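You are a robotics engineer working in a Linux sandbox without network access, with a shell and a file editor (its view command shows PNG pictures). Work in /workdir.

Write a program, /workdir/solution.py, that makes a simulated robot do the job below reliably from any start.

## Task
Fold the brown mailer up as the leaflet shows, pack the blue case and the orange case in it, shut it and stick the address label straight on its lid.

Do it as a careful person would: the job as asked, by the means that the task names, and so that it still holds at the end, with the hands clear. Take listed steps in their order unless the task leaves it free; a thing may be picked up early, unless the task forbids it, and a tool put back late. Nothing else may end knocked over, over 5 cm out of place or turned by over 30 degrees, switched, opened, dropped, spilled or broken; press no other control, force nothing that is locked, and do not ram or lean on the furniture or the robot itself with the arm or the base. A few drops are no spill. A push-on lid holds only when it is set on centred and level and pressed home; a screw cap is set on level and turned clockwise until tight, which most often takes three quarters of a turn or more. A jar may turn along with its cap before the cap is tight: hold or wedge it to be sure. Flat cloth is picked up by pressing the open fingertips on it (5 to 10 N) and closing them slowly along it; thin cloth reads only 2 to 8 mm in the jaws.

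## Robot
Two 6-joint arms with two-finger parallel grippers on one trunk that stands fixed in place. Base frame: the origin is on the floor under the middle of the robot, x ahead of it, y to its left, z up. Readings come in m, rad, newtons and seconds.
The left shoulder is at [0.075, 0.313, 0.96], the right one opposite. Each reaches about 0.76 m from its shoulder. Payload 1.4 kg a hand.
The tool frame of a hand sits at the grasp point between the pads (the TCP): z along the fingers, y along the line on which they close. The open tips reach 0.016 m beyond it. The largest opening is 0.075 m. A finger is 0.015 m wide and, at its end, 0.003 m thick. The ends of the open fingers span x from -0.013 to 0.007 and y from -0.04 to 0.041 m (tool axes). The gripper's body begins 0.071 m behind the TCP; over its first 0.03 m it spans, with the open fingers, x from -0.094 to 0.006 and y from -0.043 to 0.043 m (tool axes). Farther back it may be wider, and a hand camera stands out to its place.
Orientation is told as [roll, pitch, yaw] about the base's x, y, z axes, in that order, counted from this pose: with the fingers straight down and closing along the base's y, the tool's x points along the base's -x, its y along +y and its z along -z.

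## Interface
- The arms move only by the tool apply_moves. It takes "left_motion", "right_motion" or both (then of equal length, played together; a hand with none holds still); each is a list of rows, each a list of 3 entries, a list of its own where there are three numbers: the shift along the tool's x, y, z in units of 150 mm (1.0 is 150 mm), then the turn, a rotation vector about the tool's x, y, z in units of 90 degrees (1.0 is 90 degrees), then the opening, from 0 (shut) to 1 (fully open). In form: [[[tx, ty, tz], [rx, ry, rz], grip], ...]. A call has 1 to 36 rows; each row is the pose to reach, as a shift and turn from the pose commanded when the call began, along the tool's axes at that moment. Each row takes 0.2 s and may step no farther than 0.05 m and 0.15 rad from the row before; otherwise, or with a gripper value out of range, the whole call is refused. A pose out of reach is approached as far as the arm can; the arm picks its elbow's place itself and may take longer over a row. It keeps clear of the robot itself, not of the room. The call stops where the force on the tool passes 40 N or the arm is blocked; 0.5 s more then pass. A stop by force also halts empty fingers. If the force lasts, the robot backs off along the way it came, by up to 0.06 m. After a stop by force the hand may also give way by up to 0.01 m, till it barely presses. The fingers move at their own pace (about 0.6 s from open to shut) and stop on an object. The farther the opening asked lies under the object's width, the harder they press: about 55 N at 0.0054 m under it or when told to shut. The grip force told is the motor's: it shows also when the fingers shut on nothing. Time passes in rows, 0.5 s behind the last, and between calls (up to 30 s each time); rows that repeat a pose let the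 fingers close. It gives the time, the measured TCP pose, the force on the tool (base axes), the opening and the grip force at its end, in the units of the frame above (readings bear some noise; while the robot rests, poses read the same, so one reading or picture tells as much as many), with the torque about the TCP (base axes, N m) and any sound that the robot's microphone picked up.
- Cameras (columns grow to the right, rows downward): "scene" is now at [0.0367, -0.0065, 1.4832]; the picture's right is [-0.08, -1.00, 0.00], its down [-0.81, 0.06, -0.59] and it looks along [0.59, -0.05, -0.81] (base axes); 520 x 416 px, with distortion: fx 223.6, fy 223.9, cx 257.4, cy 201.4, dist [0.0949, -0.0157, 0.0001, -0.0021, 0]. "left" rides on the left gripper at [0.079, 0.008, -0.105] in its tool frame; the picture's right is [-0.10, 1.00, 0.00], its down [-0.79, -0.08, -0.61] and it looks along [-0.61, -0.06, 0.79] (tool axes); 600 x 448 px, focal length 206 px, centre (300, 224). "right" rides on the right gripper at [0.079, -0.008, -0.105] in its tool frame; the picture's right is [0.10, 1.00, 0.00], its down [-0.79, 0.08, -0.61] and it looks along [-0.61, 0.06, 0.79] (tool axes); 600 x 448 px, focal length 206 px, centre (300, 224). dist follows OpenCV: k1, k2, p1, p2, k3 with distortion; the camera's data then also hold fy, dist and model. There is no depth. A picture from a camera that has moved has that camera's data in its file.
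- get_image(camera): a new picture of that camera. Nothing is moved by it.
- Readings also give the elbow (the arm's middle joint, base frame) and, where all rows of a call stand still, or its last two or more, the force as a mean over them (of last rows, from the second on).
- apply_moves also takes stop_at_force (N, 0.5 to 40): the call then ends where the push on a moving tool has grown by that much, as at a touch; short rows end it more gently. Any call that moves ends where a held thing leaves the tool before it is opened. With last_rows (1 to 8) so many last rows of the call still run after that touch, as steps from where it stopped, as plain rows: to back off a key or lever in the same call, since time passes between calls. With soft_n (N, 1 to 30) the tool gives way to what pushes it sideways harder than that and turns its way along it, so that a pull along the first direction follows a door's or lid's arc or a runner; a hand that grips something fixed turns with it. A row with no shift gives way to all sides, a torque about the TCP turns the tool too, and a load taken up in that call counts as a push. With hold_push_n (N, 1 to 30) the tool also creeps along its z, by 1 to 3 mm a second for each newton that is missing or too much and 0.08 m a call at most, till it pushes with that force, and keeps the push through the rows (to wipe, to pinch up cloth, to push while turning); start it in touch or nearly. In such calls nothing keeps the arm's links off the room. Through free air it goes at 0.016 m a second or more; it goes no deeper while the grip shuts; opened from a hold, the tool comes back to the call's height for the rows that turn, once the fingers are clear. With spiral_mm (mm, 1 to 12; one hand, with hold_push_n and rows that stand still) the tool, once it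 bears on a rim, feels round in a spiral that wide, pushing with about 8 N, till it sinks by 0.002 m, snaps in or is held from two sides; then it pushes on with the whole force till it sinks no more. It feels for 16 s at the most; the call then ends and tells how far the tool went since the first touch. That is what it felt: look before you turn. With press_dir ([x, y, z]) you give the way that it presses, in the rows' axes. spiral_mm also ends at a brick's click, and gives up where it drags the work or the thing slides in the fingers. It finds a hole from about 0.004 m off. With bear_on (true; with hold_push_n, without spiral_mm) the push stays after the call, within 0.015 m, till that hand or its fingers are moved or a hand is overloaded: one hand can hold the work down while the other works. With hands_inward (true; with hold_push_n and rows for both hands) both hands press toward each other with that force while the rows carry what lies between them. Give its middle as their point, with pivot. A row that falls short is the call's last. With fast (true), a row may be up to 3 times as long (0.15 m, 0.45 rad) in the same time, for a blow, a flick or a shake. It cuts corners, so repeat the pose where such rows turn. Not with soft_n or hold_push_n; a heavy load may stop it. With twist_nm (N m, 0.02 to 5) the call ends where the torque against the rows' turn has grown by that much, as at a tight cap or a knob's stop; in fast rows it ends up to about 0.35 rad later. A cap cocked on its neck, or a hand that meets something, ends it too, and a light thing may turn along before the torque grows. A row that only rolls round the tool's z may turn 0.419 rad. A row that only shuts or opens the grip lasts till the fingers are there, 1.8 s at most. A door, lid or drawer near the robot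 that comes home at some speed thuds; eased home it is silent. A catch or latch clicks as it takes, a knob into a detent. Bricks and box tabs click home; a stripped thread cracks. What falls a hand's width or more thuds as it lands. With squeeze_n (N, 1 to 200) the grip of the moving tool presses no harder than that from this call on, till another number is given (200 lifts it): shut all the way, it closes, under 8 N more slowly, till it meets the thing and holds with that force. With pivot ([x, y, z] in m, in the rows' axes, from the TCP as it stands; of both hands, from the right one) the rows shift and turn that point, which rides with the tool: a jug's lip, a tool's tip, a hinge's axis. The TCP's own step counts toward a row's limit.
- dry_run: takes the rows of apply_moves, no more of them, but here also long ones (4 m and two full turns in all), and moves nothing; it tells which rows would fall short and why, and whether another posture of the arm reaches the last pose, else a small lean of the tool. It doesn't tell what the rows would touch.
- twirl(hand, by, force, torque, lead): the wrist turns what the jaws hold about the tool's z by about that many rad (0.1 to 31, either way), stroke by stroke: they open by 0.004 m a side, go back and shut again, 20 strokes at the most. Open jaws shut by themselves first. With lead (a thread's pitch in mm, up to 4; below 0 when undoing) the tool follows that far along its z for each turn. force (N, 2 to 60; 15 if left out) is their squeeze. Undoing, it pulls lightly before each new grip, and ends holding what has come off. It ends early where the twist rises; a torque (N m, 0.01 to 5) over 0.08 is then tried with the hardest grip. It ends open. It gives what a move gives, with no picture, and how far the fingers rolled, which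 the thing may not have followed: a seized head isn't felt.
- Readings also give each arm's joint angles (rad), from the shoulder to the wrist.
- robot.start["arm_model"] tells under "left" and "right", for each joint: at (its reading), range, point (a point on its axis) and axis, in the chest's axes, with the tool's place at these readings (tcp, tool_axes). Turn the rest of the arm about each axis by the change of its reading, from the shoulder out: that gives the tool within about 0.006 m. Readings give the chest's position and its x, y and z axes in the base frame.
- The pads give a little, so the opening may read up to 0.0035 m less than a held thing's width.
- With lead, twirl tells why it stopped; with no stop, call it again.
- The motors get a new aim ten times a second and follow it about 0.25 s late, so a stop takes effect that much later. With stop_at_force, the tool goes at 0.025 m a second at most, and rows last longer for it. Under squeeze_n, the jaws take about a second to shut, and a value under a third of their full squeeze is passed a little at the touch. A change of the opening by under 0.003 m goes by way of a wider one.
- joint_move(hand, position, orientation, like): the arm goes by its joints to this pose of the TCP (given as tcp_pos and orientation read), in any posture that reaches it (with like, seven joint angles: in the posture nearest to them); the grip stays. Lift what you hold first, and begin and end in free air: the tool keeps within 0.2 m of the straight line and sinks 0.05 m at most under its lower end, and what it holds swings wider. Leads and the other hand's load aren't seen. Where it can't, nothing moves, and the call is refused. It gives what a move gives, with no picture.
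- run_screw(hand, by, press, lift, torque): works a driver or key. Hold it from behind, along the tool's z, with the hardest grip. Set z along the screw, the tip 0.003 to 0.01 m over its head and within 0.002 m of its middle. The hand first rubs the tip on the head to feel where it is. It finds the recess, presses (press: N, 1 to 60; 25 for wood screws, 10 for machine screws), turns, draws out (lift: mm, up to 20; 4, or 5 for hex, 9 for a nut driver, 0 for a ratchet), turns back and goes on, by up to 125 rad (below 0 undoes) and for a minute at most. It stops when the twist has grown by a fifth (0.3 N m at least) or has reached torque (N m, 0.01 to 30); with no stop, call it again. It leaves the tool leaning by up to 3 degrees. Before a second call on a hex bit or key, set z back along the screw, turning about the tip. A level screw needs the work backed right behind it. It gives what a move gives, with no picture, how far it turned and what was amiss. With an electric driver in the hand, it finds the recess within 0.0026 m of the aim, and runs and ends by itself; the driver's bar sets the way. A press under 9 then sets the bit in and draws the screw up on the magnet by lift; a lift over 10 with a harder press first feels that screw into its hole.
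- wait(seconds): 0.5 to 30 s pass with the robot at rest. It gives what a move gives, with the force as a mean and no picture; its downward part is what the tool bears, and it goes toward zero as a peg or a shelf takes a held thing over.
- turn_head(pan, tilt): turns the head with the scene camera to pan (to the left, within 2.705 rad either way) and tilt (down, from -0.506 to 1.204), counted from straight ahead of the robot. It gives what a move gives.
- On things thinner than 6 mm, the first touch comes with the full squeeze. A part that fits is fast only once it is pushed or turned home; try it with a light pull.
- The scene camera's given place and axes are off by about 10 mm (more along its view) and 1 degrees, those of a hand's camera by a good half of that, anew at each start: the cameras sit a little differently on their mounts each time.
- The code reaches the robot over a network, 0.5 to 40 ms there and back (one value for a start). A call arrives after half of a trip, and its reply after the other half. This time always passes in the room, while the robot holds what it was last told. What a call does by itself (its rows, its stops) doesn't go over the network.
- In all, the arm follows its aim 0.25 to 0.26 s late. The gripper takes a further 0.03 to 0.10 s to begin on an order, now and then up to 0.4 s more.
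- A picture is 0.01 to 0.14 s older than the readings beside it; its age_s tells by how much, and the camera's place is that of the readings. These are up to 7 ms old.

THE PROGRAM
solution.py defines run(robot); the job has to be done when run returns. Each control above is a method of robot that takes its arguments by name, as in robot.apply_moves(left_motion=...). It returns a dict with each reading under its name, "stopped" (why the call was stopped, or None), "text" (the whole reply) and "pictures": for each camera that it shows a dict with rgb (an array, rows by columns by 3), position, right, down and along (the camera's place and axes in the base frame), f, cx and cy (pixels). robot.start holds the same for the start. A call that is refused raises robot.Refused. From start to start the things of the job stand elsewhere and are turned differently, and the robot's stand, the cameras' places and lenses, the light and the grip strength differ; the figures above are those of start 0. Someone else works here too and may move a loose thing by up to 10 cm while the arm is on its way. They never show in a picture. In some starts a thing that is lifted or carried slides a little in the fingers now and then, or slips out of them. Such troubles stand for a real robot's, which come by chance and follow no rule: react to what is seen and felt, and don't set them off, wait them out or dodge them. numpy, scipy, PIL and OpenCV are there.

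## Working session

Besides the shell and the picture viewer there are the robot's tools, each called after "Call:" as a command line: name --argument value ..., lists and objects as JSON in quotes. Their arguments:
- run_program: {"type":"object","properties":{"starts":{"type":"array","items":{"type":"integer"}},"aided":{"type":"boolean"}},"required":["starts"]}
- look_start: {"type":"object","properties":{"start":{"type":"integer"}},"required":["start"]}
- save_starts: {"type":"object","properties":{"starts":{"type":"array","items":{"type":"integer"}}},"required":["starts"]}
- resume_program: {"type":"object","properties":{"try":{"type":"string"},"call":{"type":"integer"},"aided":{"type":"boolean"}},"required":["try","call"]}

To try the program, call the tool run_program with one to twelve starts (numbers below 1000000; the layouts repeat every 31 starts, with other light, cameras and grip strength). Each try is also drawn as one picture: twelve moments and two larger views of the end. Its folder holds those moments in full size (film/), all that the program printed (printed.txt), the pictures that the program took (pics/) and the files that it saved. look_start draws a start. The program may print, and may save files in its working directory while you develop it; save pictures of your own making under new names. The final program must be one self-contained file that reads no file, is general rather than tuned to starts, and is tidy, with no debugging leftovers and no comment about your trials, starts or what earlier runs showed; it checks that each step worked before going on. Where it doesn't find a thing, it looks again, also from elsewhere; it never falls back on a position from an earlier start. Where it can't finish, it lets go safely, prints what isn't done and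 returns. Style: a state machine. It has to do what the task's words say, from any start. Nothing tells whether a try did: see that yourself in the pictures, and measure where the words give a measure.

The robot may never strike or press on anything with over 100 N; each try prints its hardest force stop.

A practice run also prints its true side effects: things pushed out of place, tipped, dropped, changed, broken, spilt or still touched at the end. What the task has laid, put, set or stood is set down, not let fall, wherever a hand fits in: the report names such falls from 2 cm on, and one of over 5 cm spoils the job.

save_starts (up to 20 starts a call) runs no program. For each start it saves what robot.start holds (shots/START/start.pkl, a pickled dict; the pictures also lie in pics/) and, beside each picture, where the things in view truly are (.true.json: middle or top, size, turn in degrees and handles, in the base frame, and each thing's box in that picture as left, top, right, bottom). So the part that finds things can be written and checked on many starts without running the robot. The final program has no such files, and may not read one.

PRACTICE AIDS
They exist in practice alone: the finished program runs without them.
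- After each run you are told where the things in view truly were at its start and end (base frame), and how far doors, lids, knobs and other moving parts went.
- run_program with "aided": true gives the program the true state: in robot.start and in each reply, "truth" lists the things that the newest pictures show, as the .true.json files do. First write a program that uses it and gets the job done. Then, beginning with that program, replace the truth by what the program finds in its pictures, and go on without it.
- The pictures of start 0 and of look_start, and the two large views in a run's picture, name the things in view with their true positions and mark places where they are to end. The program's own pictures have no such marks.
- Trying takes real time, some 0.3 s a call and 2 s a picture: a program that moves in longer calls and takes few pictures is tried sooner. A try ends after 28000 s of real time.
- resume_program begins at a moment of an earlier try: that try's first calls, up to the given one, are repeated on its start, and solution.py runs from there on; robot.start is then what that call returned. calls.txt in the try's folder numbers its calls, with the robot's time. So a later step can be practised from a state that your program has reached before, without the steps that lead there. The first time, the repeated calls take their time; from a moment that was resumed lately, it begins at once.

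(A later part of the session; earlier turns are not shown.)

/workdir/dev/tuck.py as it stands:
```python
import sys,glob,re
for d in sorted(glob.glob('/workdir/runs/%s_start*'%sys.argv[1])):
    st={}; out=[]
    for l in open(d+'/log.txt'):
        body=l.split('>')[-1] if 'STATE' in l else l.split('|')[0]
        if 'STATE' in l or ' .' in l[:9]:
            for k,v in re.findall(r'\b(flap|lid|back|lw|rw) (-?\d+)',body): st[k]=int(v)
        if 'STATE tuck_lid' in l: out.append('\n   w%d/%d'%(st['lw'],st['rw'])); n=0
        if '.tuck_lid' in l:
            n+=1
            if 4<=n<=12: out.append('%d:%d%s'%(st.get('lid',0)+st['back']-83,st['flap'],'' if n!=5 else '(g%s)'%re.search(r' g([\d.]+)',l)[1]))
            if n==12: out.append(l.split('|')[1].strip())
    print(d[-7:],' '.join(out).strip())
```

```bash
cd /workdir; python dev/tuck.py 112; for s in 35 46 51 34 38; do echo "== $s"; awk '/STATE tuck_lid/{c++} c==1' runs/112_start$s/log.txt | head -12 | cut -c1-170; done
```

```text
start34 w91/100 13:112 13:117(g24.8) 18:117 28:117 37:117 51:117 66:108 79:102 79:89 m 11 6 -0 -2d
start35 w97/99 14:114 11:130(g22.4) 16:133 24:136 32:136 44:136 56:139 64:139 70:122 m 6 -3 -0 1d 
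   w97/97 6:107 1:113(g46.6) 10:113 19:113 28:113 37:113 47:113 57:113 59:113 m 6 -10 -0 1d
start38 w100/95 12:110 9:117(g25.1) 17:117 26:117 36:117 45:117 63:109 74:106 76:91 m 5 7 -0 -0d
start40 w100/94 10:112 13:117(g24.2) 22:117 31:117 41:117 53:117 69:107 77:107 77:89 m -1 11 -0 -3d
start43 w100/100 10:110 10:117(g25.6) 18:117 27:117 36:117 47:117 64:110 75:106 76:91 m 6 12 -0 -1d
start45 w100/100 10:112 15:117(g24.5) 18:117 26:117 36:117 46:117 63:111 75:105 75:97 m 11 15 -0 -0d
start46 w99/93 14:111 10:128(g24.1) 16:128 20:132 30:136 41:136 54:140 64:140 70:123 m -3 4 -0 1d
start47 w99/100 11:111 11:117(g25.2) 17:117 27:117 38:117 48:117 64:112 74:107 74:91 m -1 6 -0 -1d
start49 w100/100 14:114 14:117(g24.7) 20:117 30:117 41:117 51:117 67:112 77:108 77:89 m -0 3 -0 -0d
start51 w99/92 10:112 10:131(g22.1) 15:131 23:134 32:134 42:136 54:141 64:141 70:121 m 3 0 -0 0d 
   w97/92 12:116 17:135(g24.3) 26:135 34:135 42:135 50:135 59:135 69:132 75:112 m 3 -2 -0 1d 
   w97/92 11:116 17:132(g24.3) 26:132 34:132 43:132 52:132 63:130 72:130 76:109 m 4 -0 -0 0d
start52 w100/100 7:111 7:117(g24.7) 16:117 26:117 36:117 46:117 63:110 76:104 76:89 m 9 13 -0 1d
start56 w100/96 10:108 10:117(g24.1) 16:117 25:117 34:117 44:117 61:112 71:112 71:97 m 14 15 -0 -1d
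== 35
 658 STATE tuck_lid #368 at <x 458 y 76 yaw -75 plate 0 front 82 z 0 roll 0 pitch 0 back 83 lid -1 flap 48> back 82 flap 59 front 82 lbe 89 lfe 89 li 98 lo 89 lt 81 lw 97
 662   fit n481/0.89 m 5 -2 -0 -0d back 83(82) lid -1(1) flap 48(59)
 664   .tuck_lid l(-11 81 179) lag(1 -0 -4) g75.1  | m 5 -2 -0 -0d
 665   .tuck_lid l(-12 64 166) lag(0 0 -5) g75.0 flap 75 lid 9 | m 5 -1 -0 -0d
 666   .tuck_lid l(-12 49 145) lag(-0 -2 -7) g67.9 back 85 flap 100 lid 12 | m 5 -2 -0 -0d
 668   .tuck_lid l(-12 42 140) lag(0 -1 -1) g48.9 flap 114 | m 5 -2 -0 -0d
 669   .tuck_lid l(-13 38 134) lag(-1 -2 -7) g22.4 flap 130 lid 9 | m 5 -2 -0 -0d
 670   .tuck_lid l(-12 27 133) lag(0 8 1) g23.6 back 87 flap 133 lid 12 | m 5 -2 -0 -0d
 672   .tuck_lid l(-11 13 129) lag(1 10 7) g23.1 back 91 flap 136 lid 16 | m 5 -2 -0 -0d
 674   .tuck_lid l(-9 2 120) lag(3 11 11) g27.3 lid 24 | m 5 -1 -0 -0d
 675   .tuck_lid l(-8 -8 110) lag(4 9 13) g24.4 lid 36 | m 5 -1 -0 -0d
 676   .tuck_lid l(-8 -16 97) lag(4 7 12) g24.2 flap 139 lid 48 | m 5 -1 -0 1d
== 46
 667 STATE tuck_lid #387 at <x 468 y 65 yaw -77 plate 0 front 82 z 0 roll 0 pitch 0 back 85 lid 1 flap 56> back 85 flap 60 front 82 lbe 89 lfe 89 li 95 lo 89 lt 84 lw 99 
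 671   fit n441/0.88 m -5 2 -0 1d back 85(85) lid 0(-0) flap 56(60)
 672   .tuck_lid l(-12 75 182) lag(-0 -1 -0) g75.3  | m -5 2 -0 1d
 674   .tuck_lid l(-12 59 168) lag(-0 1 -2) g75.3 flap 70 lid 8 | m -5 2 -0 1d
 675   .tuck_lid l(-13 48 148) lag(-1 1 -2) g67.1 flap 94 lid 12 | m -5 2 -0 1d
 676   .tuck_lid l(-13 42 141) lag(-1 2 2) g48.6 flap 111 | m -5 2 -0 1d
 677   .tuck_lid l(-13 36 134) lag(-1 -1 -5) g24.1 flap 128 lid 8 | m -5 2 -0 1d
 678   .tuck_lid l(-13 26 133) lag(-1 8 1) g24.0 back 87 lid 12 | m -5 2 -0 1d
 679   .tuck_lid l(-13 14 130) lag(-1 11 9) g24.1 back 91 flap 132 | m -5 2 -0 1d
 680   .tuck_lid l(-12 6 125) lag(-0 15 16) g24.1 flap 136 lid 22 | m -5 2 -0 1d
 681   .tuck_lid l(-10 -6 114) lag(2 12 17) g24.1 lid 33 | m -5 2 -0 1d
 682   .tuck_lid l(-8 -13 99) lag(4 10 14) g24.1 flap 140 lid 46 | m -3 3 -0 1d
== 51
 706 STATE tuck_lid #389 at <x 471 y 69 yaw -78 plate 0 front 82 z 0 roll 0 pitch 0 back 84 lid -1 flap 56> back 82 flap 61 front 82 lbe 89 lfe 89 li 96 lo 89 lt 83 lw 99
 710   fit n418/0.83 m 3 -2 -0 0d back 85(82) lid -2(2) flap 56(61)
 712   .tuck_lid l(-12 81 183) lag(-0 -0 -0) g75.1  | m 3 -2 -0 0d
 713   .tuck_lid l(-14 66 169) lag(-2 3 -2) g75.1 flap 74 lid 7 | m 3 -2 -0 0d
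 714   .tuck_lid l(-15 52 148) lag(-3 1 -3) g67.7 flap 97 lid 11 | m 3 -2 -0 0d
 716   .tuck_lid l(-14 47 143) lag(-2 4 2) g49.0 flap 112 | m 3 -2 -0 0d
 717   .tuck_lid l(-14 43 136) lag(-2 3 -5) g22.1 flap 131 | m 3 -2 -0 0d
 718   .tuck_lid l(-14 28 133) lag(-2 10 1) g23.8 back 87 | m 3 -2 -0 0d
 720   .tuck_lid l(-14 14 129) lag(-2 11 7) g23.8 back 91 flap 134 lid 15 | m 3 -2 -0 0d
 720   .tuck_lid l(-13 3 123) lag(-1 12 14) g24.3 lid 24 | m 3 -2 -0 0d
 722   .tuck_lid l(-12 -6 114) lag(0 11 17) g23.9 flap 136 lid 34 | m 3 -2 -0 0d
 722   .tuck_lid l(-9 -13 99) lag(3 10 14) g23.9 flap 141 lid 46 | m 3 -2 -0 0d
== 34
 709 STATE tuck_lid #396 at <x 487 y 65 yaw -79 plate 0 front 82 z 0 roll 0 pitch 0 back 82 lid -1 flap 51> back 82 flap 61 front 82 lbe 89 lfe 89 li 99 lo 90 lt 80 lw 91
 713   fit n441/0.88 m 5 -1 -0 -1d back 82(82) lid -2(1) flap 52(61)
 714   .tuck_lid l(-12 80 180) lag(0 -1 -2) g74.7  | m 5 -1 -0 -1d
 716   .tuck_lid l(-13 62 165) lag(-1 -1 -6) g74.6 flap 75 lid 9 | m 5 -1 -0 -1d
 717   .tuck_lid l(-14 50 146) lag(-2 -2 -6) g66.9 back 84 flap 95 lid 12 | m 5 -1 -0 -1d
 718   .tuck_lid l(-13 44 139) lag(-1 0 -2) g48.3 flap 112 | m 5 -1 -0 -1d
 719   .tuck_lid l(-14 38 137) lag(-2 -2 -4) g24.8 flap 117 | m 5 -1 -0 -1d
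 720   .tuck_lid l(-13 26 136) lag(-1 7 4) g24.8 lid 17 | m 5 -1 -0 -1d
 721   .tuck_lid l(-13 12 130) lag(-1 9 9) g24.6 lid 27 | m 5 -1 -0 -1d
 722   .tuck_lid l(-10 2 123) lag(2 11 14) g24.6 lid 36 | m 9 2 -0 -1d
 723   .tuck_lid l(-8 -10 110) lag(4 7 13) g24.3 lid 50 | m 10 3 -0 -1d
 724   .tuck_lid l(-9 -21 92) lag(3 2 7) g24.3 flap 108 lid 65 | m 10 5 -0 -1d
== 38
 633 STATE tuck_lid #354 at <x 469 y 67 yaw -79 plate 0 front 82 z 0 roll 0 pitch 0 back 82 lid -1 flap 51> back 82 flap 60 front 82 lbe 89 lfe 89 li 99 lo 89 lt 81 lw 10
 637   fit n413/0.87 m -2 -2 -0 1d back 83(82) lid -2(1) flap 51(60)
 638   .tuck_lid l(-11 81 184) lag(1 0 1) g75.3  | m -2 -2 -0 1d
 639   .tuck_lid l(-14 65 170) lag(-2 2 -1) g75.3 flap 72 lid 7 | m -2 -2 -0 1d
 640   .tuck_lid l(-14 50 147) lag(-2 -1 -4) g67.1 flap 96 lid 13 | m -2 -2 -0 1d
 642   .tuck_lid l(-14 45 141) lag(-2 2 1) g48.9 flap 110 | m -2 -2 -0 1d
 643   .tuck_lid l(-14 41 140) lag(-2 1 -1) g25.1 flap 117 lid 10 | m -2 -2 -0 1d
 644   .tuck_lid l(-14 28 139) lag(-2 9 7) g25.0 back 84 lid 16 | m -2 -2 -0 1d
 645   .tuck_lid l(-13 13 134) lag(-1 10 12) g25.0 lid 25 | m -2 -2 -0 1d
 646   .tuck_lid l(-10 3 126) lag(2 13 17) g25.0 lid 35 | m 1 1 -0 1d
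 647   .tuck_lid l(-9 -6 117) lag(3 11 20) g24.9 lid 44 | m 3 3 -0 1d
 648   .tuck_lid l(-8 -18 97) lag(4 5 12) g24.6 flap 109 lid 62 | m 5 7 -0 -0d
```

```bash
cd /workdir; cat src/i_skills.py
```

```text
# ---------------------------------------------------------------- small skills that the steps share

class Moved(Trouble):
    """A thing isn't where it was a moment ago."""


def apart(a, b):
    """About how far the rim of a thing is from where it was."""
    return np.linalg.norm(a.middle - b.middle) + 0.1 * abs(wrap(a["yaw"] - b["yaw"], 360)) * DEG


class Skills(Layout):
    def fold(self, changes=None, **more):
        self.mailer = self.mailer.but(changes, **more)

    def measure(self, free=None, guesses=(), view=None):
        """Lay the mailer as it is believed to be onto a new picture, and keep the result if it fits.
        guesses holds, for each part that is in doubt, a list of the folds that it may have."""
        view = view or self.look()

        def fitted(m):
            for options in guesses:
                m = max((m.but(folds) for folds in options), key=view.filling)
            return Fit(m, [view], LOOSE | (free or {}))

        fit = fitted(self.mailer)
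        if fit.share < 0.7:
            m = fit.thing
            rough, _ = search(view, m, view.evidence("card"), range(-40, 41, 5),
                              (m["x"] - 0.13, m["x"] + 0.13), (m["y"] - 0.13, m["y"] + 0.13))
            fit = max(fit, fitted(rough), key=lambda fit: fit.count)
        dev_fit(self, fit, free, [view])  #DEV
        if fit.share < 0.55 or fit.count < 25:
            raise Trouble("the mailer doesn't look as it should")
        self.mailer = fit.thing
        return self.mailer

    def confirm(self, free=None):
        """Make sure that the mailer has stayed in its place while the hands came near."""
        before = self.mailer
        if apart(self.measure(free), before) > 0.012:
            raise Moved("the mailer has been moved")
        return self.mailer

    def best_axes(self, hand, scenes, touching, usual, tilts):
        """Axes for a closed hand whose tip is to follow some points: (mailer, point, way of the other hand) for each moment."""
        spaces = [self.space(hand, m, other) for m, _, other in scenes]

        def rooms(R):
            ways = [at_tip(point, R) for _, point, _ in scenes]
            for way, (m, _, _) in zip(ways, scenes):
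                yield min(0.2 * self[hand].joint_margin(way), clearing(way, m, touching[0]) + 0.008)
            for space, way in zip(spaces, ways):
                gaps = space.gaps(way)
                yield min(gap + 0.014 * (name in touching) for name, gap in gaps.items())
                yield 0.25 * min(gaps[name] for name in space.blocks)

        R, room = best_of([(0.003 * np.linalg.norm(R - usual), R) for _, R in leanings(tilts)], rooms, 0.012)
        note("axes", hand, touching[0], "room %.0f off %.0f" % (room * 1000, np.linalg.norm(rotvec(usual.T @ R)) / DEG))  #DEV
        if room < -0.004:
            raise Trouble("the %s hand has no room at the %s" % (hand, touching[0]))
        return R

    def press_on(self, way, hand, force):
        """Come down on a waypoint gently from just above it, and bear on it."""
        self.run(hand, way.but(EZ * 0.01), way.but(EZ * 0.004), way, way.but(push=-2 * EZ), way.but(push=-force * EZ), step=0.008, ramp=3)
        excess = np.linalg.norm(self[hand].force) - 26
        note("press", force, self[hand].force)  #DEV
        if excess > 0:
            self.run(hand, way.but(push=-max(force - excess, 0.6 * force) * EZ))

    def ease(self, hand):
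        """Take the push off a hand; gives its waypoint."""
        way = self[hand].goal.but(push=(0, 0, 0))
        self.run(hand, way, ramp=5)
        return way

    def lift_off(self, hand, height=0.03):
        self.run(hand, self.ease(hand).but(EZ * height))

    def let_go(self, hand, grip, distance):
        way = self.ease(hand)
        self.run(hand, way.but(grip=grip), rest=1, squeeze_n=200)
        self.run(hand, way.back(distance, grip))

    def shut(self, hand, squeeze=200, way=None, between=(1.2, 4)):
        """Close the jaws. Tells whether they hold something whose width is between two figures (mm)."""
        arm = self[hand]
        self.run(hand, (way or arm.goal).but(grip=0), rest=2, squeeze_n=squeeze)
        for _ in range(5):
            if arm.squeeze < 10:
                self.run(hand, arm.goal, rest=2)
        arm.holds, arm.taken_at, arm.load = arm.gap * (between[0] < arm.gap * 1000 < between[1]), arm.goal, None
        return arm.holds > 0

    def lag(self, hand):
        """How far the fingertips are from where they were sent."""
        return np.linalg.norm(self[hand].tip() - self[hand].goal.tip)

    def withdraw(self, hand):
        """Let go and draw a hand back from the work, whatever it was doing."""
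        arm = self[hand]
        if not self.parked(hand):
            start = arm.now.but(grip=min(1.0, arm.gap / OPENING + 0.15 * (arm.gap > 0.001)))
            space = self.space(hand, but=("mailer",))
            ends = [start.back(back).but(EZ * up) for back, up in ((0.06, 0), (0.04, 0.03), (0, 0.05), (0.02, 0.01))]
            end = max(ends, key=lambda way: min(space.gap(way), 0.005))
            arm.holds = 0.0
            self.move({hand: [arm.now.but(grip=arm.goal.grip), start, start, end]}, step=0.02, ramp=5, squeeze_n=200)
            self.park(hand)

    def clear_hands(self):
        """Lower what the left hand has lifted to where it was taken from, and draw both hands back."""
        arm = self["left"]
        if arm.holds and arm.goal.p[2] > arm.taken_at.p[2] + 0.015:
            self.withdraw("right")
            far = np.linalg.norm((arm.goal.p - arm.taken_at.p)[:2]) > 0.02
            high = arm.goal.but(EZ * far * max(0, TABLE + 0.085 - arm.goal.tip[2]), push=(0, 0, 0))
            over = arm.taken_at.but(EZ * (high.tip - arm.taken_at.tip))
            self.move({"left": [high, *self.space("left").line(high, over), arm.taken_at]}, step=0.02)
        for hand in sorted(HANDS, key=lambda hand: self[hand].holds):
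            self.withdraw(hand)

    def follow(self, hand, steps, limit):
        """Lead a hand through (waypoint, panel axes) pairs, adding up to a limit the force that its lag shows to be missing.
        Tells whether it kept up."""
        extra = np.zeros(3)
        for way, Q in steps:
            self.run(hand, way.but(push=way.push + Q @ extra), step=0.015)
            if self.lag(hand) > 0.021:
                return False
            extra += 0.7 * Q.T @ self[hand].stiffness(way) @ (way.tip - self[hand].tip())
            extra *= min(1, limit / np.linalg.norm(extra))
        return self.lag(hand) < 0.012

    def overbend(self, hand, panel, spot, top, force, usual, tilts, other_states=(), counter=None):
        """Push a small panel round its crease with the closed fingertips, far enough for it to stay upright.
        With counter, the other hand pushes back at the end."""
        m = self.mailer

        def on(angle, m=m):
            point, Q = m.but({panel: angle}).on(panel, *spot, -4.5)
            return point + EZ * 0.006 * (angle < -20), Q

        angles = (-30, 0, 35, 70, 105, 135, top)
        scenes = [(state.but({panel: max(a, 0)}), on(a, state)[0], None) for state in (m, *other_states) for a in angles]
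        R = self.best_axes(hand, scenes, (panel, "lid") if "wing" in panel else (panel,), m.R @ usual, tilts)

        def way(angle, share=0.0):
            point, Q = on(angle)
            return at_tip(point, R, push=Q[:, 2] * force * share)

        self.go(hand, way(-33))
        self.run(hand, way(-5), way(12, 0.8), way(30, 1), step=0.012)
        if not self.follow(hand, [(way(a, 1), on(a)[1]) for a in (60, 90, 120, 140, top, top)], limit=2):
            self.run(hand, self[hand].now.but(grip=0), way(20), way(20).back(0.03), step=0.015)
            raise Trouble("the %s is stuck" % panel)
        if counter:
            self.run_both({hand: way(top, 1.6), OTHER[hand]: counter})
        self.wait(2)
        dev_moved(self, {}, True)  #DEV
        if counter:
            self.run_both({hand: way(top, 0.8), OTHER[hand]: counter.but(push=-3 * EZ)})
        self.run(hand, way(130, 0.4), way(100), way(70), step=0.015)
        away = max((way(70).back(0.03), way(70).but(EZ * 0.03)), key=lambda way: min(self[hand].joint_margin(way), 0.05))
        self.run(hand, away, step=0.015)
        self.fold({panel: 90})

    def take_side(self):
        """Take hold of the finished left side with the left hand."""
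        way = side_grip(self.mailer, "left", 0.45)
        self.go("left", way.back(0.075))
        self.confirm({"back": 3, "lid": 4, "flap": 8})
        way = side_grip(self.mailer, "left", 0.45)
        self.run("left", way, step=0.02)
        if not self.shut("left", 50, between=(5, 16)):
            raise Trouble("the left hand didn't get hold of the side wall")

    def carry_box(self, to):
        """Set the box down elsewhere with the left hand, which holds its side."""
        start = side_grip(self.mailer, "left")
        self.fold(x=to["x"], y=to["y"], yaw=to["yaw"])
        end = side_grip(self.mailer, "left")
        self.run("left", start, start.but(EZ * 0.012), end.but(EZ * 0.012), end, end.but(push=-4 * EZ), ramp=5, step=0.02)

    # ------------------------------------------------------------ the cases

    def spot_case(self, name):
        """Find a case with the scene camera, and failing that with the left hand's from above the table."""
        case = self.find_case(name, self.look())
        if case is None:
            self.park()
            case = self.find_case(name, self.look())
        for x, y in ((0.35, 0.3), (0.45, 0.1)):
            if case is None:
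                self.go("left", Way([x, y, 1.0], DOWN @ rot_y(-0.5), 1.0))
                case = self.find_case(name, self.look("left"))
        if case is None:
            raise Trouble("the %s case isn't to be seen" % name)
        self.cases[name] = case

    def case_hold(self, name, case, leans=CASE_LEANS):
        """The end (as the case named from it) and lean at which the left hand best takes a case, and the room that it has."""
        options = [(1e-4 * abs(forward - PACKING_LEAN), (case.but(yaw=case["yaw"] + turn), forward))
                   for turn in (0, 180) for forward in leans]
        hold, room = best_of(options, lambda hold: [self.case_room(name, hold[0], self.mailer, hold[1])], 0.015)
        return *hold, room

    def check_case(self, name, case):
        """See from close by where a case lies exactly."""
        seen = self.find_case(name, self.look("left"), (case["x"] - 0.03, case["x"] + 0.03), (case["y"] - 0.03, case["y"] + 0.03))
        if seen is None:
            raise Moved("the %s case has been moved" % name)
        self.cases[name] = seen.but(yaw=case["yaw"] + wrap(seen["yaw"] - case["yaw"], 180))
        return self.cases[name]

    def pull_case(self, name):
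        """Draw a case that is hard to take hold of to a better place, with both fingertips on its top."""
        case, space = self.cases[name], self.space("left", but=(name, "other arm"))
        home = np.degrees(np.arctan2(*(shoulder("left") - case.middle)[1::-1]))
        things, rim = self.obstacles([name]).values(), rim_points(self.mailer, 0.01)

        def way(place, R, up=0.0, push=(0, 0, 0)):
            return at_tip(place.at(0, 0, 17) + EZ * up, rot_z((place["yaw"] - case["yaw"]) * DEG) @ R, 0.42, push=push)

        def gaps(option):
            R, place = option
            yield space.gap(way(case, R)) - 0.002
            yield space.gap(way(case, R, 0.04)) - 0.002
            yield space.gap(way(place, R)) - 0.002
            for step in (case.toward(place, t) for t in (0.4, 0.7, 1)):
                yield min(step.distance(rim).min(), *(thing.distance(rim_points(step) - EZ * 0.006).min() for thing in things)) + 0.004
            yield place["x"] - self.bench.edge - 0.035
            yield self.case_hold(name, place, CASE_LEANS[:3])[2] - 0.004

        axes = [(1e-4 * tilt, aim(lean(tilt, home + side), rot_z((home + side) * DEG)[:, 0])) for tilt in (25, 40, 55) for side in (0, -30, 30)]
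        places = [(0.03 * far + 5e-5 * (abs(turn) + abs(side)), case.but(x=case["x"] + far * np.cos((home + side) * DEG), y=case["y"] + far * np.sin((home + side) * DEG), yaw=case["yaw"] + turn))
                  for far in (0.03, 0.06, 0.09, 0.13, 0.17) for side in (0, -35, 35, -70, 70) for turn in (0, -30, 30)]
        (R, place), room = best_of([(a + b, (R, place)) for a, R in axes for b, place in places], gaps, 0.01)
        note("pull", name, case, place, "room %.0f" % (room * 1000))  #DEV
        if room < -0.004:
            raise Trouble("the %s case is out of reach" % name)
        self.go("left", way(case, R, 0.04))
        seen = self.check_case(name, case)
        if apart(seen, case) > 0.025:
            return
        case, place = seen, place.but(yaw=seen["yaw"] + place["yaw"] - case["yaw"])
        self.press_on(way(case, R), "left", 6)
        drag = 2.7 * unit(place.middle - case.middle) - 6 * EZ
        self.run("left", *[way(case.toward(place, t), R, push=drag) for t in np.linspace(0, 1, 6)], step=0.015, rest=1)
        self.run("left", way(place, R, push=-6 * EZ), way(place, R), way(place, R, 0.05))
        self.cases[name] = place
        self.cases[name] = self.find_case(name, self.look("left"), (place["x"] - 0.06, place["x"] + 0.06), (place["y"] - 0.06, place["y"] + 0.06)) or place

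    def take_case(self, name, forward):
        """Close the left hand on a case; gives the case as it lay."""
        for _ in range(3):
            expected, _, room = self.case_hold(name, self.cases[name], [forward])
            if room < -0.006:
                raise Trouble("the left hand has no room at the %s case" % name)
            self.go("left", case_grip(expected, 0.9, forward).but(EZ * 0.05))
            case = self.check_case(name, expected)
            if apart(case, expected) < 0.02:
                break
        else:
            raise Moved("the %s case doesn't lie still" % name)
        self.run("left", case_grip(case, 0.9, forward), step=0.015)
        if not self.shut("left", 50, between=(38, 48)):
            raise Moved("the left hand missed the %s case" % name)
        arm, inside = self["left"], [case.at(x, y, 8) for x in (-14, 14) for y in np.linspace(-31, 31, 5)]
        arm.load = (inside - arm.goal.p) @ arm.goal.R
        del self.cases[name]
        return case

    def move_case(self, name, balls, room):
        """Take a case out of some balls, if there is a place with more room than it has."""
        for _ in range(3):
            _, forward, reach = self.case_hold(name, self.cases[name])
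            if reach > 0.004:
                break
            self.pull_case(name)
        place, better = self.parking_place(name, balls, forward)
        if better > room + 0.004:
            case = self.take_case(name, forward)
            end = case_grip(place, 0, forward)
            self.run("left", case_grip(case, 0, forward).but(EZ * 0.035, push=EZ), step=0.025)
            self.go("left", end.but(EZ * 0.035, push=EZ), margin=0.015)
            self.run("left", end.but(EZ * 0.006), end.but(push=-1.5 * EZ), step=0.01, rest=1)
            self.run("left", end.but(grip=0.9), rest=1, squeeze_n=200)
            self.run("left", end.but(EZ * 0.05, 0.9))
            self.cases[name] = place

    def pack_case(self, name, x):
        """Lay a case into the open box, x from its middle."""
        case = self.take_case(name, PACKING_LEAN)
        self.run("left", case_grip(case, 0).but(EZ * 0.035, push=EZ), step=0.025)
        m = self.confirm({"back": 3, "lid": 3})

        def way(y, z, grip=0.0):
            return case_grip(Case(x=m.at(x, y, 0)[0], y=m.at(x, y, 0)[1], z=z / 1000, yaw=m["yaw"]), grip)

        self.go("left", way(-8, 82).but(push=EZ))
        self.run("left", way(6, 62), way(6, 40), way(4, 10), way(4, 3).but(push=-1.5 * EZ), step=0.012, rest=1)
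        self.run("left", way(4, 3, 0.69), rest=1, squeeze_n=200)
        self.run("left", way(2, 30, 0.69), way(-8, 85, 0.69), step=0.02)

    def case_in_box(self, name, view):
        """Where a case lies flat on the floor of the box, in the box's own millimetres; None if it doesn't."""
        m = self.mailer
        start = Case(x=m["x"], y=m["y"], z=CARD, yaw=m["yaw"])
        rough, filled = search(view, start, view.evidence(name), range(-30, 31, 10), (m["x"] - 0.07, m["x"] + 0.07),
                               (m["y"] - 0.07, m["y"] + 0.07), height=0.015, step=0.003)
        x, y, _ = m.own(rough.middle)
        note("in box", name, "filled %.2f at %.0f %.0f %.0f" % (filled, x, y, wrap(rough["yaw"] - m["yaw"], 180))); compare(self)  #DEV
        return x if filled > 0.06 and abs(x) < 60 and abs(y) < 28 else None

    # ------------------------------------------------------------ sliding the flat blank

    def slide_stroke(self, to, force=6):
        """Slide the blank to another place under one fingertip of each hand."""
        m = self.mailer
        spots = [(x * s, y) for s in (1, -1) for x, y in ((110, 0), (110, 30), (110, -30), (170, 0), (100, -75), (55, -75), (100, 75),
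                                                          (50, 130), (50, 175), (95, 160), (40, 222), (55, 0))] + [(0, -70), (0, 222), (0, 150)]

        def way(hand, spot, t, z=3, down=0, drag=0):
            here, ahead = (blank_between(m, to, k).at(*spot, z) for k in (t, t + 0.01))
            return at_tip(here, aim(lean(20, SIDE[hand] * 135), -EX), push=down * (drag * unit(ahead - here + 1e-9) - EZ))

        def room(hand, spot):
            space, ways = self.space(hand, but=("mailer", "other arm")), [way(hand, spot, t) for t in (0, 0.5, 1)]
            return min(min(space.gap(w, ["table"]), w.tip[0] - self.bench.edge - 0.005) for w in ways)

        def spread(pair):
            return min(0.28, *((way("left", pair[0], t).p - way("right", pair[1], t).p)[1] for t in (0, 0.5, 1)))

        def ease(hand, spot):
            return min(0.25, *(self[hand].joint_margin(way(hand, spot, t)) for t in (0, 0.5, 1)))

        usable = [{spot: ease(hand, spot) for spot in spots if room(hand, spot) > 0.012} for hand in HANDS]
        pair = max(((a, b) for a in usable[0] for b in usable[1]), default=None,
                   key=lambda pair: spread(pair) + 0.4 * (usable[0][pair[0]] + usable[1][pair[1]]))
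        if pair is None or spread(pair) < 0.1:
            raise Trouble("the hands find no places on the blank to slide it by")
        chosen = dict(zip(HANDS, pair))
        for hand in sorted(HANDS, key=lambda h: SIDE[h] * (self[h].goal.p - way(h, chosen[h], 0).p)[1]):
            self.go(hand, way(hand, chosen[hand], 0, 35))
        m = self.confirm()
        n = int(max(np.linalg.norm(way(h, chosen[h], 1).p - way(h, chosen[h], 0).p) for h in HANDS) / 0.014) + 2
        self.run_both({h: [way(h, s, 0, 18), way(h, s, 0, 8), way(h, s, 0), way(h, s, 0, down=force)] for h, s in chosen.items()}, step=0.012)
        self.run_both({h: [way(h, s, t, down=force, drag=0.62) for t in np.linspace(0, 1, n)] for h, s in chosen.items()}, rest=1)
        self.run_both({h: [way(h, s, 1, down=force), way(h, s, 1), way(h, s, 1, 40)] for h, s in chosen.items()}, ramp=3)
        self.mailer = to
        self.measure({"x": 0.01, "y": 0.01, "yaw": 5})
```

```bash
cd /workdir; sed -n '/def tuck_lid/,/def meet_lid/p' src_bak_2200/j_job.py; sed -n '/def flap_press/,/def lid_press/p' src_bak_2200/g_poses.py; ls runs | tail -50 | tr '\n' ' '; for r in 095 096 097 098 099 100 101 102 103 104 105 106 107 108 109 110 111; do python dev/tuck.py $r 2>/dev/null | cut -c1-130 | sed "s/^/$r /"; done | tail -50
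```

```text
    def tuck_lid(self):
        """Hold the flap bent between the left fingertips and bring the lid down, till the right hand takes it over."""
        def standing(m):
            return m.but(back=83, lid=max(0, m["back"] + m["lid"] - 83), flap=56)

        self.go("left", flap_press(standing(self.mailer), 15, 1, off=25))
        m = standing(self.confirm({"back": 3, "lid": 4, "flap": 8}))
        self.run("left", flap_press(m, 5, 1, off=4), step=0.01)
        for lid, flap, tilt, grip, press, down in ((5, 72, 5, 1, 0.3, 1.5), (8, 95, 0, 0.9, 1, 2), (8, 112, 0, 0.65, 1.3, 2)):
            self.run("left", flap_press(m.but(lid=m["lid"] + lid, flap=flap), tilt, grip, press=press, down=down), step=0.01)
        for back, lid, flap, tilt, down, forward in (
                (84, 8, 130, 0, 2, 0), (85, 10, 140, 0, 2, 0), (90, 20, 140, 8, 3, 0.5), (90, 32, 140, 16, 2.5, 0),
                (90, 45, 136, 20, 2.5, 0), (90, 56, 128, 20, 2.5, 0), (90, 65, 116, 20, 2.5, 0), (90, 73, 104, 20, 2.5, 0)):
            pose = m.but(back=back, lid=max(lid, m["lid"] + 8), flap=flap)
            self.run("left", flap_span(pose, tilt, 32 if lid < 60 else 26, down, forward), step=0.01)
            _, behind, below = (self["left"].goal.tip - self["left"].tip()) @ m.R
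            if lid == 10 and behind > 0.007 and below < -0.012:
                self.fold(lid=m["lid"] + 5, flap=50)
                raise Trouble("the tuck flap doesn't bend")
            if lid >= 45 and self.lag("left") > 0.025:
                self.fold(back=86, lid=lid - 20, flap=80)
                raise Trouble("the lid catches on the box")
        self.mailer = m = m.but(lid=84, flap=86)
        self.meet_lid()
        way = self["left"].goal.back(0, 0.9)
        self.run("left", way.but(m.way(0, -0.012, 0.006)), way.but(m.way(-0.02, -0.015, 0.06)), step=0.01)
        self.park("left")
        return "press_lid"

    def meet_lid(self):
def flap_press(m, tilt, grip, off=2, press=0, down=0):
    """The left hand's front fingertip on the outside of the tuck flap."""
    point, Q = m.on("flap", -12, FLAP_Y + 37, -off)
    R = m.R @ across("left", tilt, 35)
    return at_tip(point, R, grip, finger_toward(R, m.way(0, -1, 0)), Q[:, 2] * press - EZ * down)


def flap_span(m, tilt, r, down, forward=0):
    """The left hand's front fingertip on the tuck flap and its other one on the lid, which keeps the flap bent."""
    point, (crease, Q) = m.on("flap", -12, FLAP_Y + r, 0)[0], m.on("lid", -12, FLAP_Y, 0)
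    R = m.R @ across("left", tilt, 35)
    front = finger_toward(R, m.way(0, -1, 0))
    gap = (crease - point) @ Q[:, 2] / (-front * R[:, 1] @ Q[:, 2])
    return at_tip(point, R, gap / OPENING, front, m.way(0, -forward, -down))


def lid_press(m, off=0, press=0):
101_start18 101_start19 101_start20 101_start21 101_start8 101_start9 102_start9 103_start9 104_start9 105_start9 106_start10 106_start13 106_start17 106_start19 106_start23 106_start24 106_start25 106_start27 106_start28 106_start29 106_start30 106_start8 107_start31 107_start32 107_start33 107_start34 107_start35 107_start36 107_start37 107_start42 107_start53 107_start55 107_start56 107_start57 108_start37 109_start31 110_start31 111_start31 112_start34 112_start35 112_start38 112_start40 112_start43 112_start45 112_start46 112_start47 112_start49 112_start51 112_start52 112_start56 100 _start8 
100 _start9 
101 start11 w99/99 
101    w103/97 20:110 27:116(g18.2) 27:116 39:116 61:99 69:93 73:82 76:82 83:82 m -2 11 -0 -4d
101 start13 w97/99 
101    w96/99 
101    w97/99 21:103 15:116(g27.6) 15:130 30:137 40:137 46:134 52:125 61:120 80:103 m -7 -3 -0 1d
101 start14 w99/84 11:108 7:116(g28.1) 7:116 19:116 45:116 57:113 68:96 74:91 83:86 m 1 1 -0 -0d
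101 start15 w99/100 21:90 16:102(g27.1) 13:114 27:117 54:112 69:96 73:86 76:86 85:86 m -4 6 -0 -1d
101 start16 w96/100 
101    w96/100 
101    w97/100
101 start17 w100/99 26:76 26:87(g26.9) 26:96 60:72 69:65 74:65 79:57 83:52 87:41 m 8 15 -0 -6d
101 start18 
101 start19 
101 start20 w98/98 25:82 19:92(g26.8) 19:102 30:128 41:128 48:128 56:117 65:112 80:97 m 2 -2 -0 0d
101 start21 w100/86 13:111 7:117(g27.6) 7:117 19:117 37:117 61:111 72:89 76:89 82:89 m -1 5 -0 -1d
101 _start8 w96/100 27:76 27:84(g27.7) 27:92 59:72 69:65 75:65 79:58 83:51 83:48 m 4 17 -0 -4d
101 _start9 w99/100 27:71 23:78(g27.4) 23:82 64:62 71:58 75:58 78:55 82:52 86:46 m -1 18 -0 -3d
102 _start9 
103 _start9 w99/100 21:105 14:117(g27.7) 17:117 31:117 56:104 67:95 71:86 74:86 81:86 m -4 10 -0 -4d
104 _start9 
105 _start9 w99/100 11:112 7:117(g28.3) 10:117 20:117 50:117 63:110 75:88 75:88 84:88 m -3 7 -0 -1d
106 start10 w98/100 12:112 12:117(g28.0) 12:117 26:117 40:117 62:101 71:86 75:86 77:86 m 6 12 -0 -3d
106 start13 w100/99 15:113 12:117(g27.4) 12:117 29:117 42:117 61:117 75:91 79:91 82:91 m -7 -1 -0 -0d
106 start17 w100/100 12:116 12:116(g27.5) 15:116 26:116 43:116 62:116 78:91 78:91 82:91 m 7 5 -0 -1d
106 start19 w100/98 11:111 6:117(g27.6) 9:117 19:117 32:117 57:112 75:87 82:87 82:87 m 9 9 -0 -2d
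106 start23 w97/100 13:114 8:117(g28.3) 13:117 29:117 42:117 60:117 75:94 79:90 81:90 m 4 4 -0 0d
106 start24 w99/94 11:109 7:117(g27.2) 7:121 17:121 27:127 42:130 55:122 65:114 80:89 m 5 4 -0 -1d
106 start25 w100/95 11:113 11:117(g27.7) 11:117 26:117 44:117 63:110 77:91 77:91 77:91 m 6 10 -0 -2d
106 start27 w100/97 11:113 11:117(g27.8) 13:117 24:117 48:110 66:98 79:87 79:87 79:87 m 3 10 -0 -3d
106 start28 w96/100 11:114 11:117(g27.8) 11:117 26:117 48:117 64:103 74:91 74:91 78:91 m -4 6 -0 -2d
106 start29 w100/96 12:113 8:117(g28.7) 12:117 25:117 41:117 63:110 75:87 80:87 87:87 m -1 4 -0 -0d
106 start30 w96/100 11:110 7:117(g28.5) 12:117 24:117 38:117 57:113 75:91 78:91 81:91 m -1 11 -0 -1d
106 _start8 w97/100 8:112 8:117(g27.0) 8:117 21:117 43:117 64:100 76:87 76:87 81:87 m 2 8 -0 -2d
107 start31 w100/100 14:114 11:117(g27.1) 13:117 31:117 52:109 69:89 69:86 69:82 81:65 m 4 12 -0 -2d
107 start32 w100/92 11:112 11:117(g27.7) 11:117 21:117 43:117 64:100 77:88 77:88 81:88 m 6 12 -0 -3d
107 start33 w100/100 12:112 9:117(g28.1) 13:117 24:117 50:117 68:94 74:88 77:88 81:88 m -3 12 -0 -4d
107 start34 
107 start35 
107 start36 w100/100 7:107 7:113(g27.9) 7:117 19:117 44:117 63:96 70:84 70:84 70:80 m 1 12 -0 -1d
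107 start37 w100/92 10:112 10:117(g27.7) 10:117 25:117 55:103 70:87 70:82 70:82 79:64 m -1 15 -0 -1d
107 start42 w100/92 9:112 7:117(g27.5) 7:117 19:117 32:117 60:113 77:88 81:88 84:88 m 4 6 -0 -2d
107 start53 w100/100 13:113 9:117(g28.2) 13:117 26:117 53:106 67:102 76:88 79:88 82:88 m -5 9 -0 -2d
107 start55 w100/94 10:110 10:117(g27.1) 15:117 26:117 40:107 60:107 76:91 80:91 80:89 m 6 9 -0 -2d
107 start56 
107 start57 w100/100 13:112 13:117(g27.5) 13:117 26:117 40:117 60:117 76:91 79:91 82:91 m 1 7 -0 -2d
109 start31 
110 start31 
111 start31 w100/100 18:107 18:117(g22.4) 33:106 42:106 51:106 59:106 70:99 79:92 79:85 m 6 14 -0 -3d
```

```bash
cd /workdir; ls runs/111_start31 | head -20; for s in 35 46 51 34 43; do echo "== $s"; awk '/STATE fold_wings/{c++} /STATE bend_flap/{exit} c==1' runs/112_start$s/log.txt | grep -E "overbend|follow|^ *[0-9]+ +\.? *fit|fold_wings" | grep -oE "\b(lw|rw) [0-9]+(\([0-9]+\))?" | tr '\n' ' '; echo; done; grep -A12 "STATE tuck_lid" runs/111_start31/log.txt | cut -c1-130
```

```text
at_bend_flap.pkl
at_check_lid-421.pkl
at_check_lid-466.pkl
at_check_lid.pkl
at_fold_wings.pkl
at_open_lid.pkl
at_press_lid.pkl
at_take_label.pkl
at_tuck_lid.pkl
calls.txt
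film
film.png
fit_0.pkl
fit_1.pkl
fit_10.pkl
fit_2.pkl
fit_3.pkl
fit_4.pkl
fit_5.pkl
fit_6.pkl
== 35
lw 1(1) rw 28 rw 44 rw 94 rw 118 rw 138 rw 168 rw 99 lw 0(1) rw 101(99) lw 24 lw 51 lw 82 lw 115 lw 134 lw 165 lw 97 lw 96(97) rw 101(99) 
== 46
lw 2(1) rw 0(1) rw 34 rw 55 rw 82 rw 109 rw 133 rw 160 rw 93 lw 2(1) rw 92(93) lw 21 lw 40 lw 84 lw 122 lw 139 lw 168 lw 99 lw 97(99) rw 93(93) 
== 51
lw 1(1) rw 28 rw 53 rw 87 rw 114 rw 136 rw 159 rw 92 lw 1(1) rw 93(92) lw 23 lw 44 lw 85 lw 121 lw 139 lw 166 lw 169 lw 99 lw 97(99) rw 93(92) 
== 34
lw 2(1) rw 25 rw 43 rw 86 rw 117 rw 141 rw 172 rw 100 lw 1(1) rw 102(100) lw 27 lw 52 lw 85 lw 114 lw 137 lw 156 lw 91 lw 94(91) rw 101(100) 
== 43
lw 2(1) rw 25 rw 46 rw 86 rw 116 rw 137 rw 172 rw 100 lw 1(1) rw 101(100) lw 24 lw 40 lw 84 lw 117 lw 141 lw 172 lw 100 lw 97(100) rw 100(100) 
 840 STATE tuck_lid #442 at <x 481 y 66 yaw -83 plate 0 front 88 z 0 roll 0 pitch 0 back 81 lid 1 flap 50> back 82 flap 63 front 8
 845   fit n422/0.84 m 2 -1 -0 0d back 81(82) lid 2(0) flap 49(63)
 846   .tuck_lid l(-14 83 184) lag(-2 2 1) g74.9  | m 2 -1 -0 0d
 848   .tuck_lid l(-16 64 168) lag(-4 1 -3) g74.9 flap 70 lid 10 | m 2 -1 -0 0d
 849   .tuck_lid l(-18 45 144) lag(-6 -6 -8) g67.7 flap 93 lid 19 | m 2 -1 -0 0d
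 850   .tuck_lid l(-17 41 139) lag(-5 -3 -1) g49.0 flap 107 | m 2 -1 -0 0d
 851   .tuck_lid l(-18 33 136) lag(-6 -7 -5) g22.4 flap 117 | m 2 -1 -0 0d
 852   .tuck_lid l(-17 17 131) lag(-5 -1 -1) g24.6 flap 106 lid 34 | m 2 5 -0 -2d
 854   .tuck_lid l(-17 6 124) lag(-5 3 3) g24.7 lid 43 | m 2 5 -0 -2d
 855   .tuck_lid l(-16 -4 115) lag(-4 5 6) g24.7 lid 52 | m 3 7 -0 -2d
 856   .tuck_lid l(-15 -10 105) lag(-3 7 8) g24.7 lid 60 | m 5 9 -0 -2d
 856   .tuck_lid l(-13 -15 92) lag(-1 7 6) g24.7 flap 99 lid 71 | m 6 12 -0 -3d
 858   .tuck_lid l(-13 -19 79) lag(-1 6 6) g24.7 flap 92 lid 80 | m 6 14 -0 -3d
```

```bash
cd /workdir; awk '/STATE fold_wings/{c++} /STATE tuck_lid/{exit} c==1' runs/112_start51/log.txt | cut -c1-165; awk '/STATE tuck_lid/{c++} /STATE open_lid/{exit} c==1' runs/112_start51/log.txt | tail -n +13 | cut -c1-165
```

```text
 595 STATE fold_wings #319 at <x 455 y 63 yaw -79 plate 0 front 82 z 0 roll 0 pitch 0 back 84 lid -0> back 83 front 82 lbe 89 lfe 89 li 96 lo 89 lt 83 rbe 89 rfe 89 
 595   fit n376/0.83 m 2 -3 -0 -0d back 83(83) lid -0(1) flap 0(1) lw 1(1) rw -0(1)
 600   fit n350/0.86 m 2 -3 -0 -0d back 83(83) lid -0(1) flap -1(1)
 601   .hold_flap l(-25 66 164) lag(0 -1 -2) g60.1  | m 2 -3 -0 -0d
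 602   .shut l(-23 51 166) lag(2 4 3) g19.0 lid 9 | m 2 -3 -0 -0d
 604   .shut l(-23 48 165) lag(2 1 2) g2.1 flap 15 | m 2 2 -0 -0d
 604   .hold_flap l(-23 47 164) lag(2 -0 1) g2.2  | m 2 2 -0 -0d
 604   fit n336/0.82 m 3 -3 -0 0d back 84(84) lid 10(11) flap 15(15)
 604 axes right right wing room 8 off 50
 611   .overbend r(99 41 113) lag(-3 1 2) g0.4 rw 28 | m 2 -4 -0 -1d
 612   .follow r(94 28 111) lag(0 2 2) g0.4 rw 53 | m 2 -4 -0 -1d
 613   .follow r(77 21 109) lag(-1 2 0) g0.4 rw 87 | m 2 -4 -0 -1d
 614   .follow r(62 22 109) lag(1 2 -0) g0.4 rw 114 | m 2 -4 -0 -1d
 615   .follow r(55 27 110) lag(3 1 -0) g0.4 rw 136 | m 3 -3 -0 -1d
 616   .follow r(39 40 107) lag(-2 -4 -4) g0.4 lid 12 rw 159 | m -0 4 -0 2d
 616   .follow r(40 41 108) lag(-0 -3 -4) g0.4 back 84 | m -1 4 -0 2d
 617   .overbend r(42 42 107) lag(2 -2 -4) g0.4 l(-27 42 164) lag(-2 0 0) g2.2  | m 0 5 -0 2d
 620   .overbend  | m 0 5 -0 2d
 621   .overbend r(41 41 106) lag(1 -3 -5) g0.4 l(-29 45 164) lag(-4 3 1) g2.2  | m 0 5 -0 2d
 623   .overbend r(89 23 111) lag(0 -0 1) g0.4 rw 92 | m 0 5 -0 2d
 624   .overbend r(112 12 125) lag(-1 -2 0) g0.4  | m 0 5 -0 2d
 628   .ease l(-26 44 165) lag(-2 2 2) g2.2  | m -0 4 1 1d
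 630   .let_go l(-26 45 168) lag(-1 3 5) g59.8 flap 4 lid 2 | m -0 4 -0 1d
 631   .let_go l(-62 22 218) lag(-0 1 -1) g59.8  | m -0 4 -0 1d
 634   fit n395/0.83 m 2 -2 -0 0d back 85(85) lid 1(1) flap 4(4) lw 1(1) rw 93(92)
 639   fit n364/0.83 m 2 -2 -0 -0d back 85(85) lid 1(1) flap 4(4)
 641   .hold_flap r(23 59 165) lag(-2 -1 -0) g60.1  | m 2 -2 -0 -0d
 642   .shut r(22 46 165) lag(-3 1 2) g25.3 lid 7 | m 2 -2 -0 -0d
 644   .shut r(23 44 166) lag(-2 -1 3) g2.2 flap 15 | m 3 0 1 1d
 645   .hold_flap r(23 44 164) lag(-2 -2 1) g2.3  | m 3 0 -0 1d
 645   fit n341/0.81 m 2 -2 -0 1d back 85(85) lid 10(10) flap 16(15)
 645 axes left left wing room 9 off 14
 650   .go l(-96 70 117) lag(-1 -1 -3) g0.0 lid 10 | m 2 -2 -0 1d
 652   .overbend l(-101 39 112) lag(2 1 2) g0.0 lw 23 | m 2 -4 -0 2d
 653   .follow l(-95 30 111) lag(-2 6 2) g0.0 lw 44 | m 2 -4 -0 2d
 654   .follow l(-78 21 110) lag(0 4 1) g0.0 lw 85 | m 2 -4 -0 2d
 655   .follow l(-60 21 111) lag(1 2 2) g0.0 lw 121 | m 2 -3 -0 2d
 655   .follow l(-46 22 111) lag(6 -3 1) g0.0 lw 139 | m 2 -3 -0 1d
 656   .follow l(-40 37 110) lag(0 -5 -1) g0.0 lw 166 | m 2 -2 -0 1d
 657   .follow l(-39 40 111) lag(1 -2 -0) g0.0 lw 169 | m 3 -1 -0 -0d
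 658   .overbend l(-42 44 110) lag(-2 2 -1) g0.0 r(21 38 163) lag(-4 -5 0) g2.3  | m 2 0 -0 -1d
 661   .overbend  | m 2 0 -0 -1d
 662   .overbend l(-40 44 110) lag(-0 2 -1) g0.0 r(25 44 164) lag(0 1 1) g2.3  | m 2 1 -0 -1d
 663   .overbend l(-88 21 110) lag(1 -0 1) g0.0 lw 99 | m 2 1 -0 -1d
 664   .overbend l(-113 12 124) lag(0 -2 -1) g0.0  | m 2 1 -0 -1d
 670   .ease r(24 43 165) lag(-1 -0 2) g2.3  | m 1 1 1 -0d
 672   .let_go r(25 47 167) lag(0 3 4) g60.2 flap 4 lid 1 | m 2 0 -0 -0d
 673   .let_go r(73 28 209) lag(-1 2 -1) g60.2  | m 2 0 -0 -0d
 677   fit n419/0.86 m 3 -2 -0 0d back 85(85) lid 1(1) flap 5(5) lw 97(99) rw 93(92)
 677 STATE bend_flap #372 at <x 469 y 69 yaw -78 plate 0 front 82 z 0 roll 0 pitch 0 back 85 lid 1 flap 5> back 85 flap 5 front 82 lbe 89 lfe 89 li 96 lo 89 lt 83 lw
 683   fit n374/0.87 m 3 -2 -0 1d back 85(85) lid 1(1) flap 5(5)
 684   .hold_flap r(-8 56 165) lag(-2 -2 -1) g60.2  | m 3 -2 -0 1d
 686   .shut r(-7 45 164) lag(-1 1 1) g18.3 lid 8 | m 3 -2 1 1d
 687   .shut r(-8 43 164) lag(-2 -2 1) g2.2 flap 15 | m 3 -1 -0 1d
 688   .hold_flap r(-6 43 163) lag(-0 -2 -1) g2.2  | m 3 -1 -0 1d
 689   .bend_flap r(-6 67 160) lag(-0 -5 1) g2.2 flap 42 lid -1 | m 2 0 3 1d t3
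 691   .bend_flap r(-6 84 152) lag(-0 -2 1) g2.2 back 84 flap 72 | m 3 -0 8 1d t9
 692   .bend_flap r(-8 89 146) lag(-2 -1 1) g2.2 flap 93 | m 3 1 10 1d t11
 693   .bend_flap r(-7 91 143) lag(-1 -1 2) g2.2 flap 109 | m 3 1 10 1d t12
 698   .bend_flap r(-7 58 160) lag(-1 0 2) g2.2 flap 62 | m 3 -0 -0 1d
 699   .ease r(-7 58 160) lag(-1 0 2) g2.2  | m 3 -0 -0 1d
 700   .let_go r(-7 57 159) lag(-1 -1 1) g59.8  | m 3 -0 -0 1d
 701   .let_go r(41 18 186) lag(-2 2 -1) g59.8  | m 3 -0 -0 1d
 706   fit n451/0.84 m 2 -2 -0 0d back 84(82) lid -1(2) flap 56(61)
 723   .tuck_lid l(-9 -16 88) lag(3 10 16) g24.3 lid 56 | m 4 -1 -0 0d
 725   .tuck_lid l(-7 -26 80) lag(5 8 12) g33.3 flap 121 lid 62 | m 3 0 -0 0d
 731   .meet_lid r(44 -16 74) lag(-1 1 -0) g0.0 flap 107 lid 77 | m 3 0 -0 0d
 733   .tuck_lid l(-39 -65 116) lag(2 1 2) g33.0 flap 96 | m 3 -1 -0 0d
 739 STATE press_lid #407 at <x 471 y 69 yaw -78 plate 0 front 82 z 0 roll 0 pitch 0 back 83 lid 84 flap 86> back 91 flap 96 front 82 lbe 89 lfe 89 li 96 lo 90 lt 83
 740   .press_lid r(46 -17 56) lag(1 2 -1) g0.0 flap 88 lid 91 | m 3 -1 -0 0d
 742   .press_lid r(45 -28 56) lag(0 -1 -0) g0.0  | m 5 -5 -0 -2d
 753   .ease r(46 -23 62) lag(1 4 5) g0.0 lid 88 | m 5 -5 -0 -2d
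 754   .lift_off r(46 -25 106) lag(1 2 -1) g0.0 flap 97 lid 72 | m 5 -5 -0 -2d
 759 STATE check_lid #413 at <x 471 y 69 yaw -78 plate 0 front 88 z 0 roll 0 pitch 0 back 90 lid 90 flap 90> back 91 flap 97 front 82 lbe 89 lfe 89 li 96 lo 90 lt 83
 759   fit n373/0.88 m 2 -2 -0 -0d back 92(91)
 759 peer room 30
 762   fit n216/0.93 m 1 -0 -1 -0d z 1() back 92(91) lid 70(72) flap 90(97)
```

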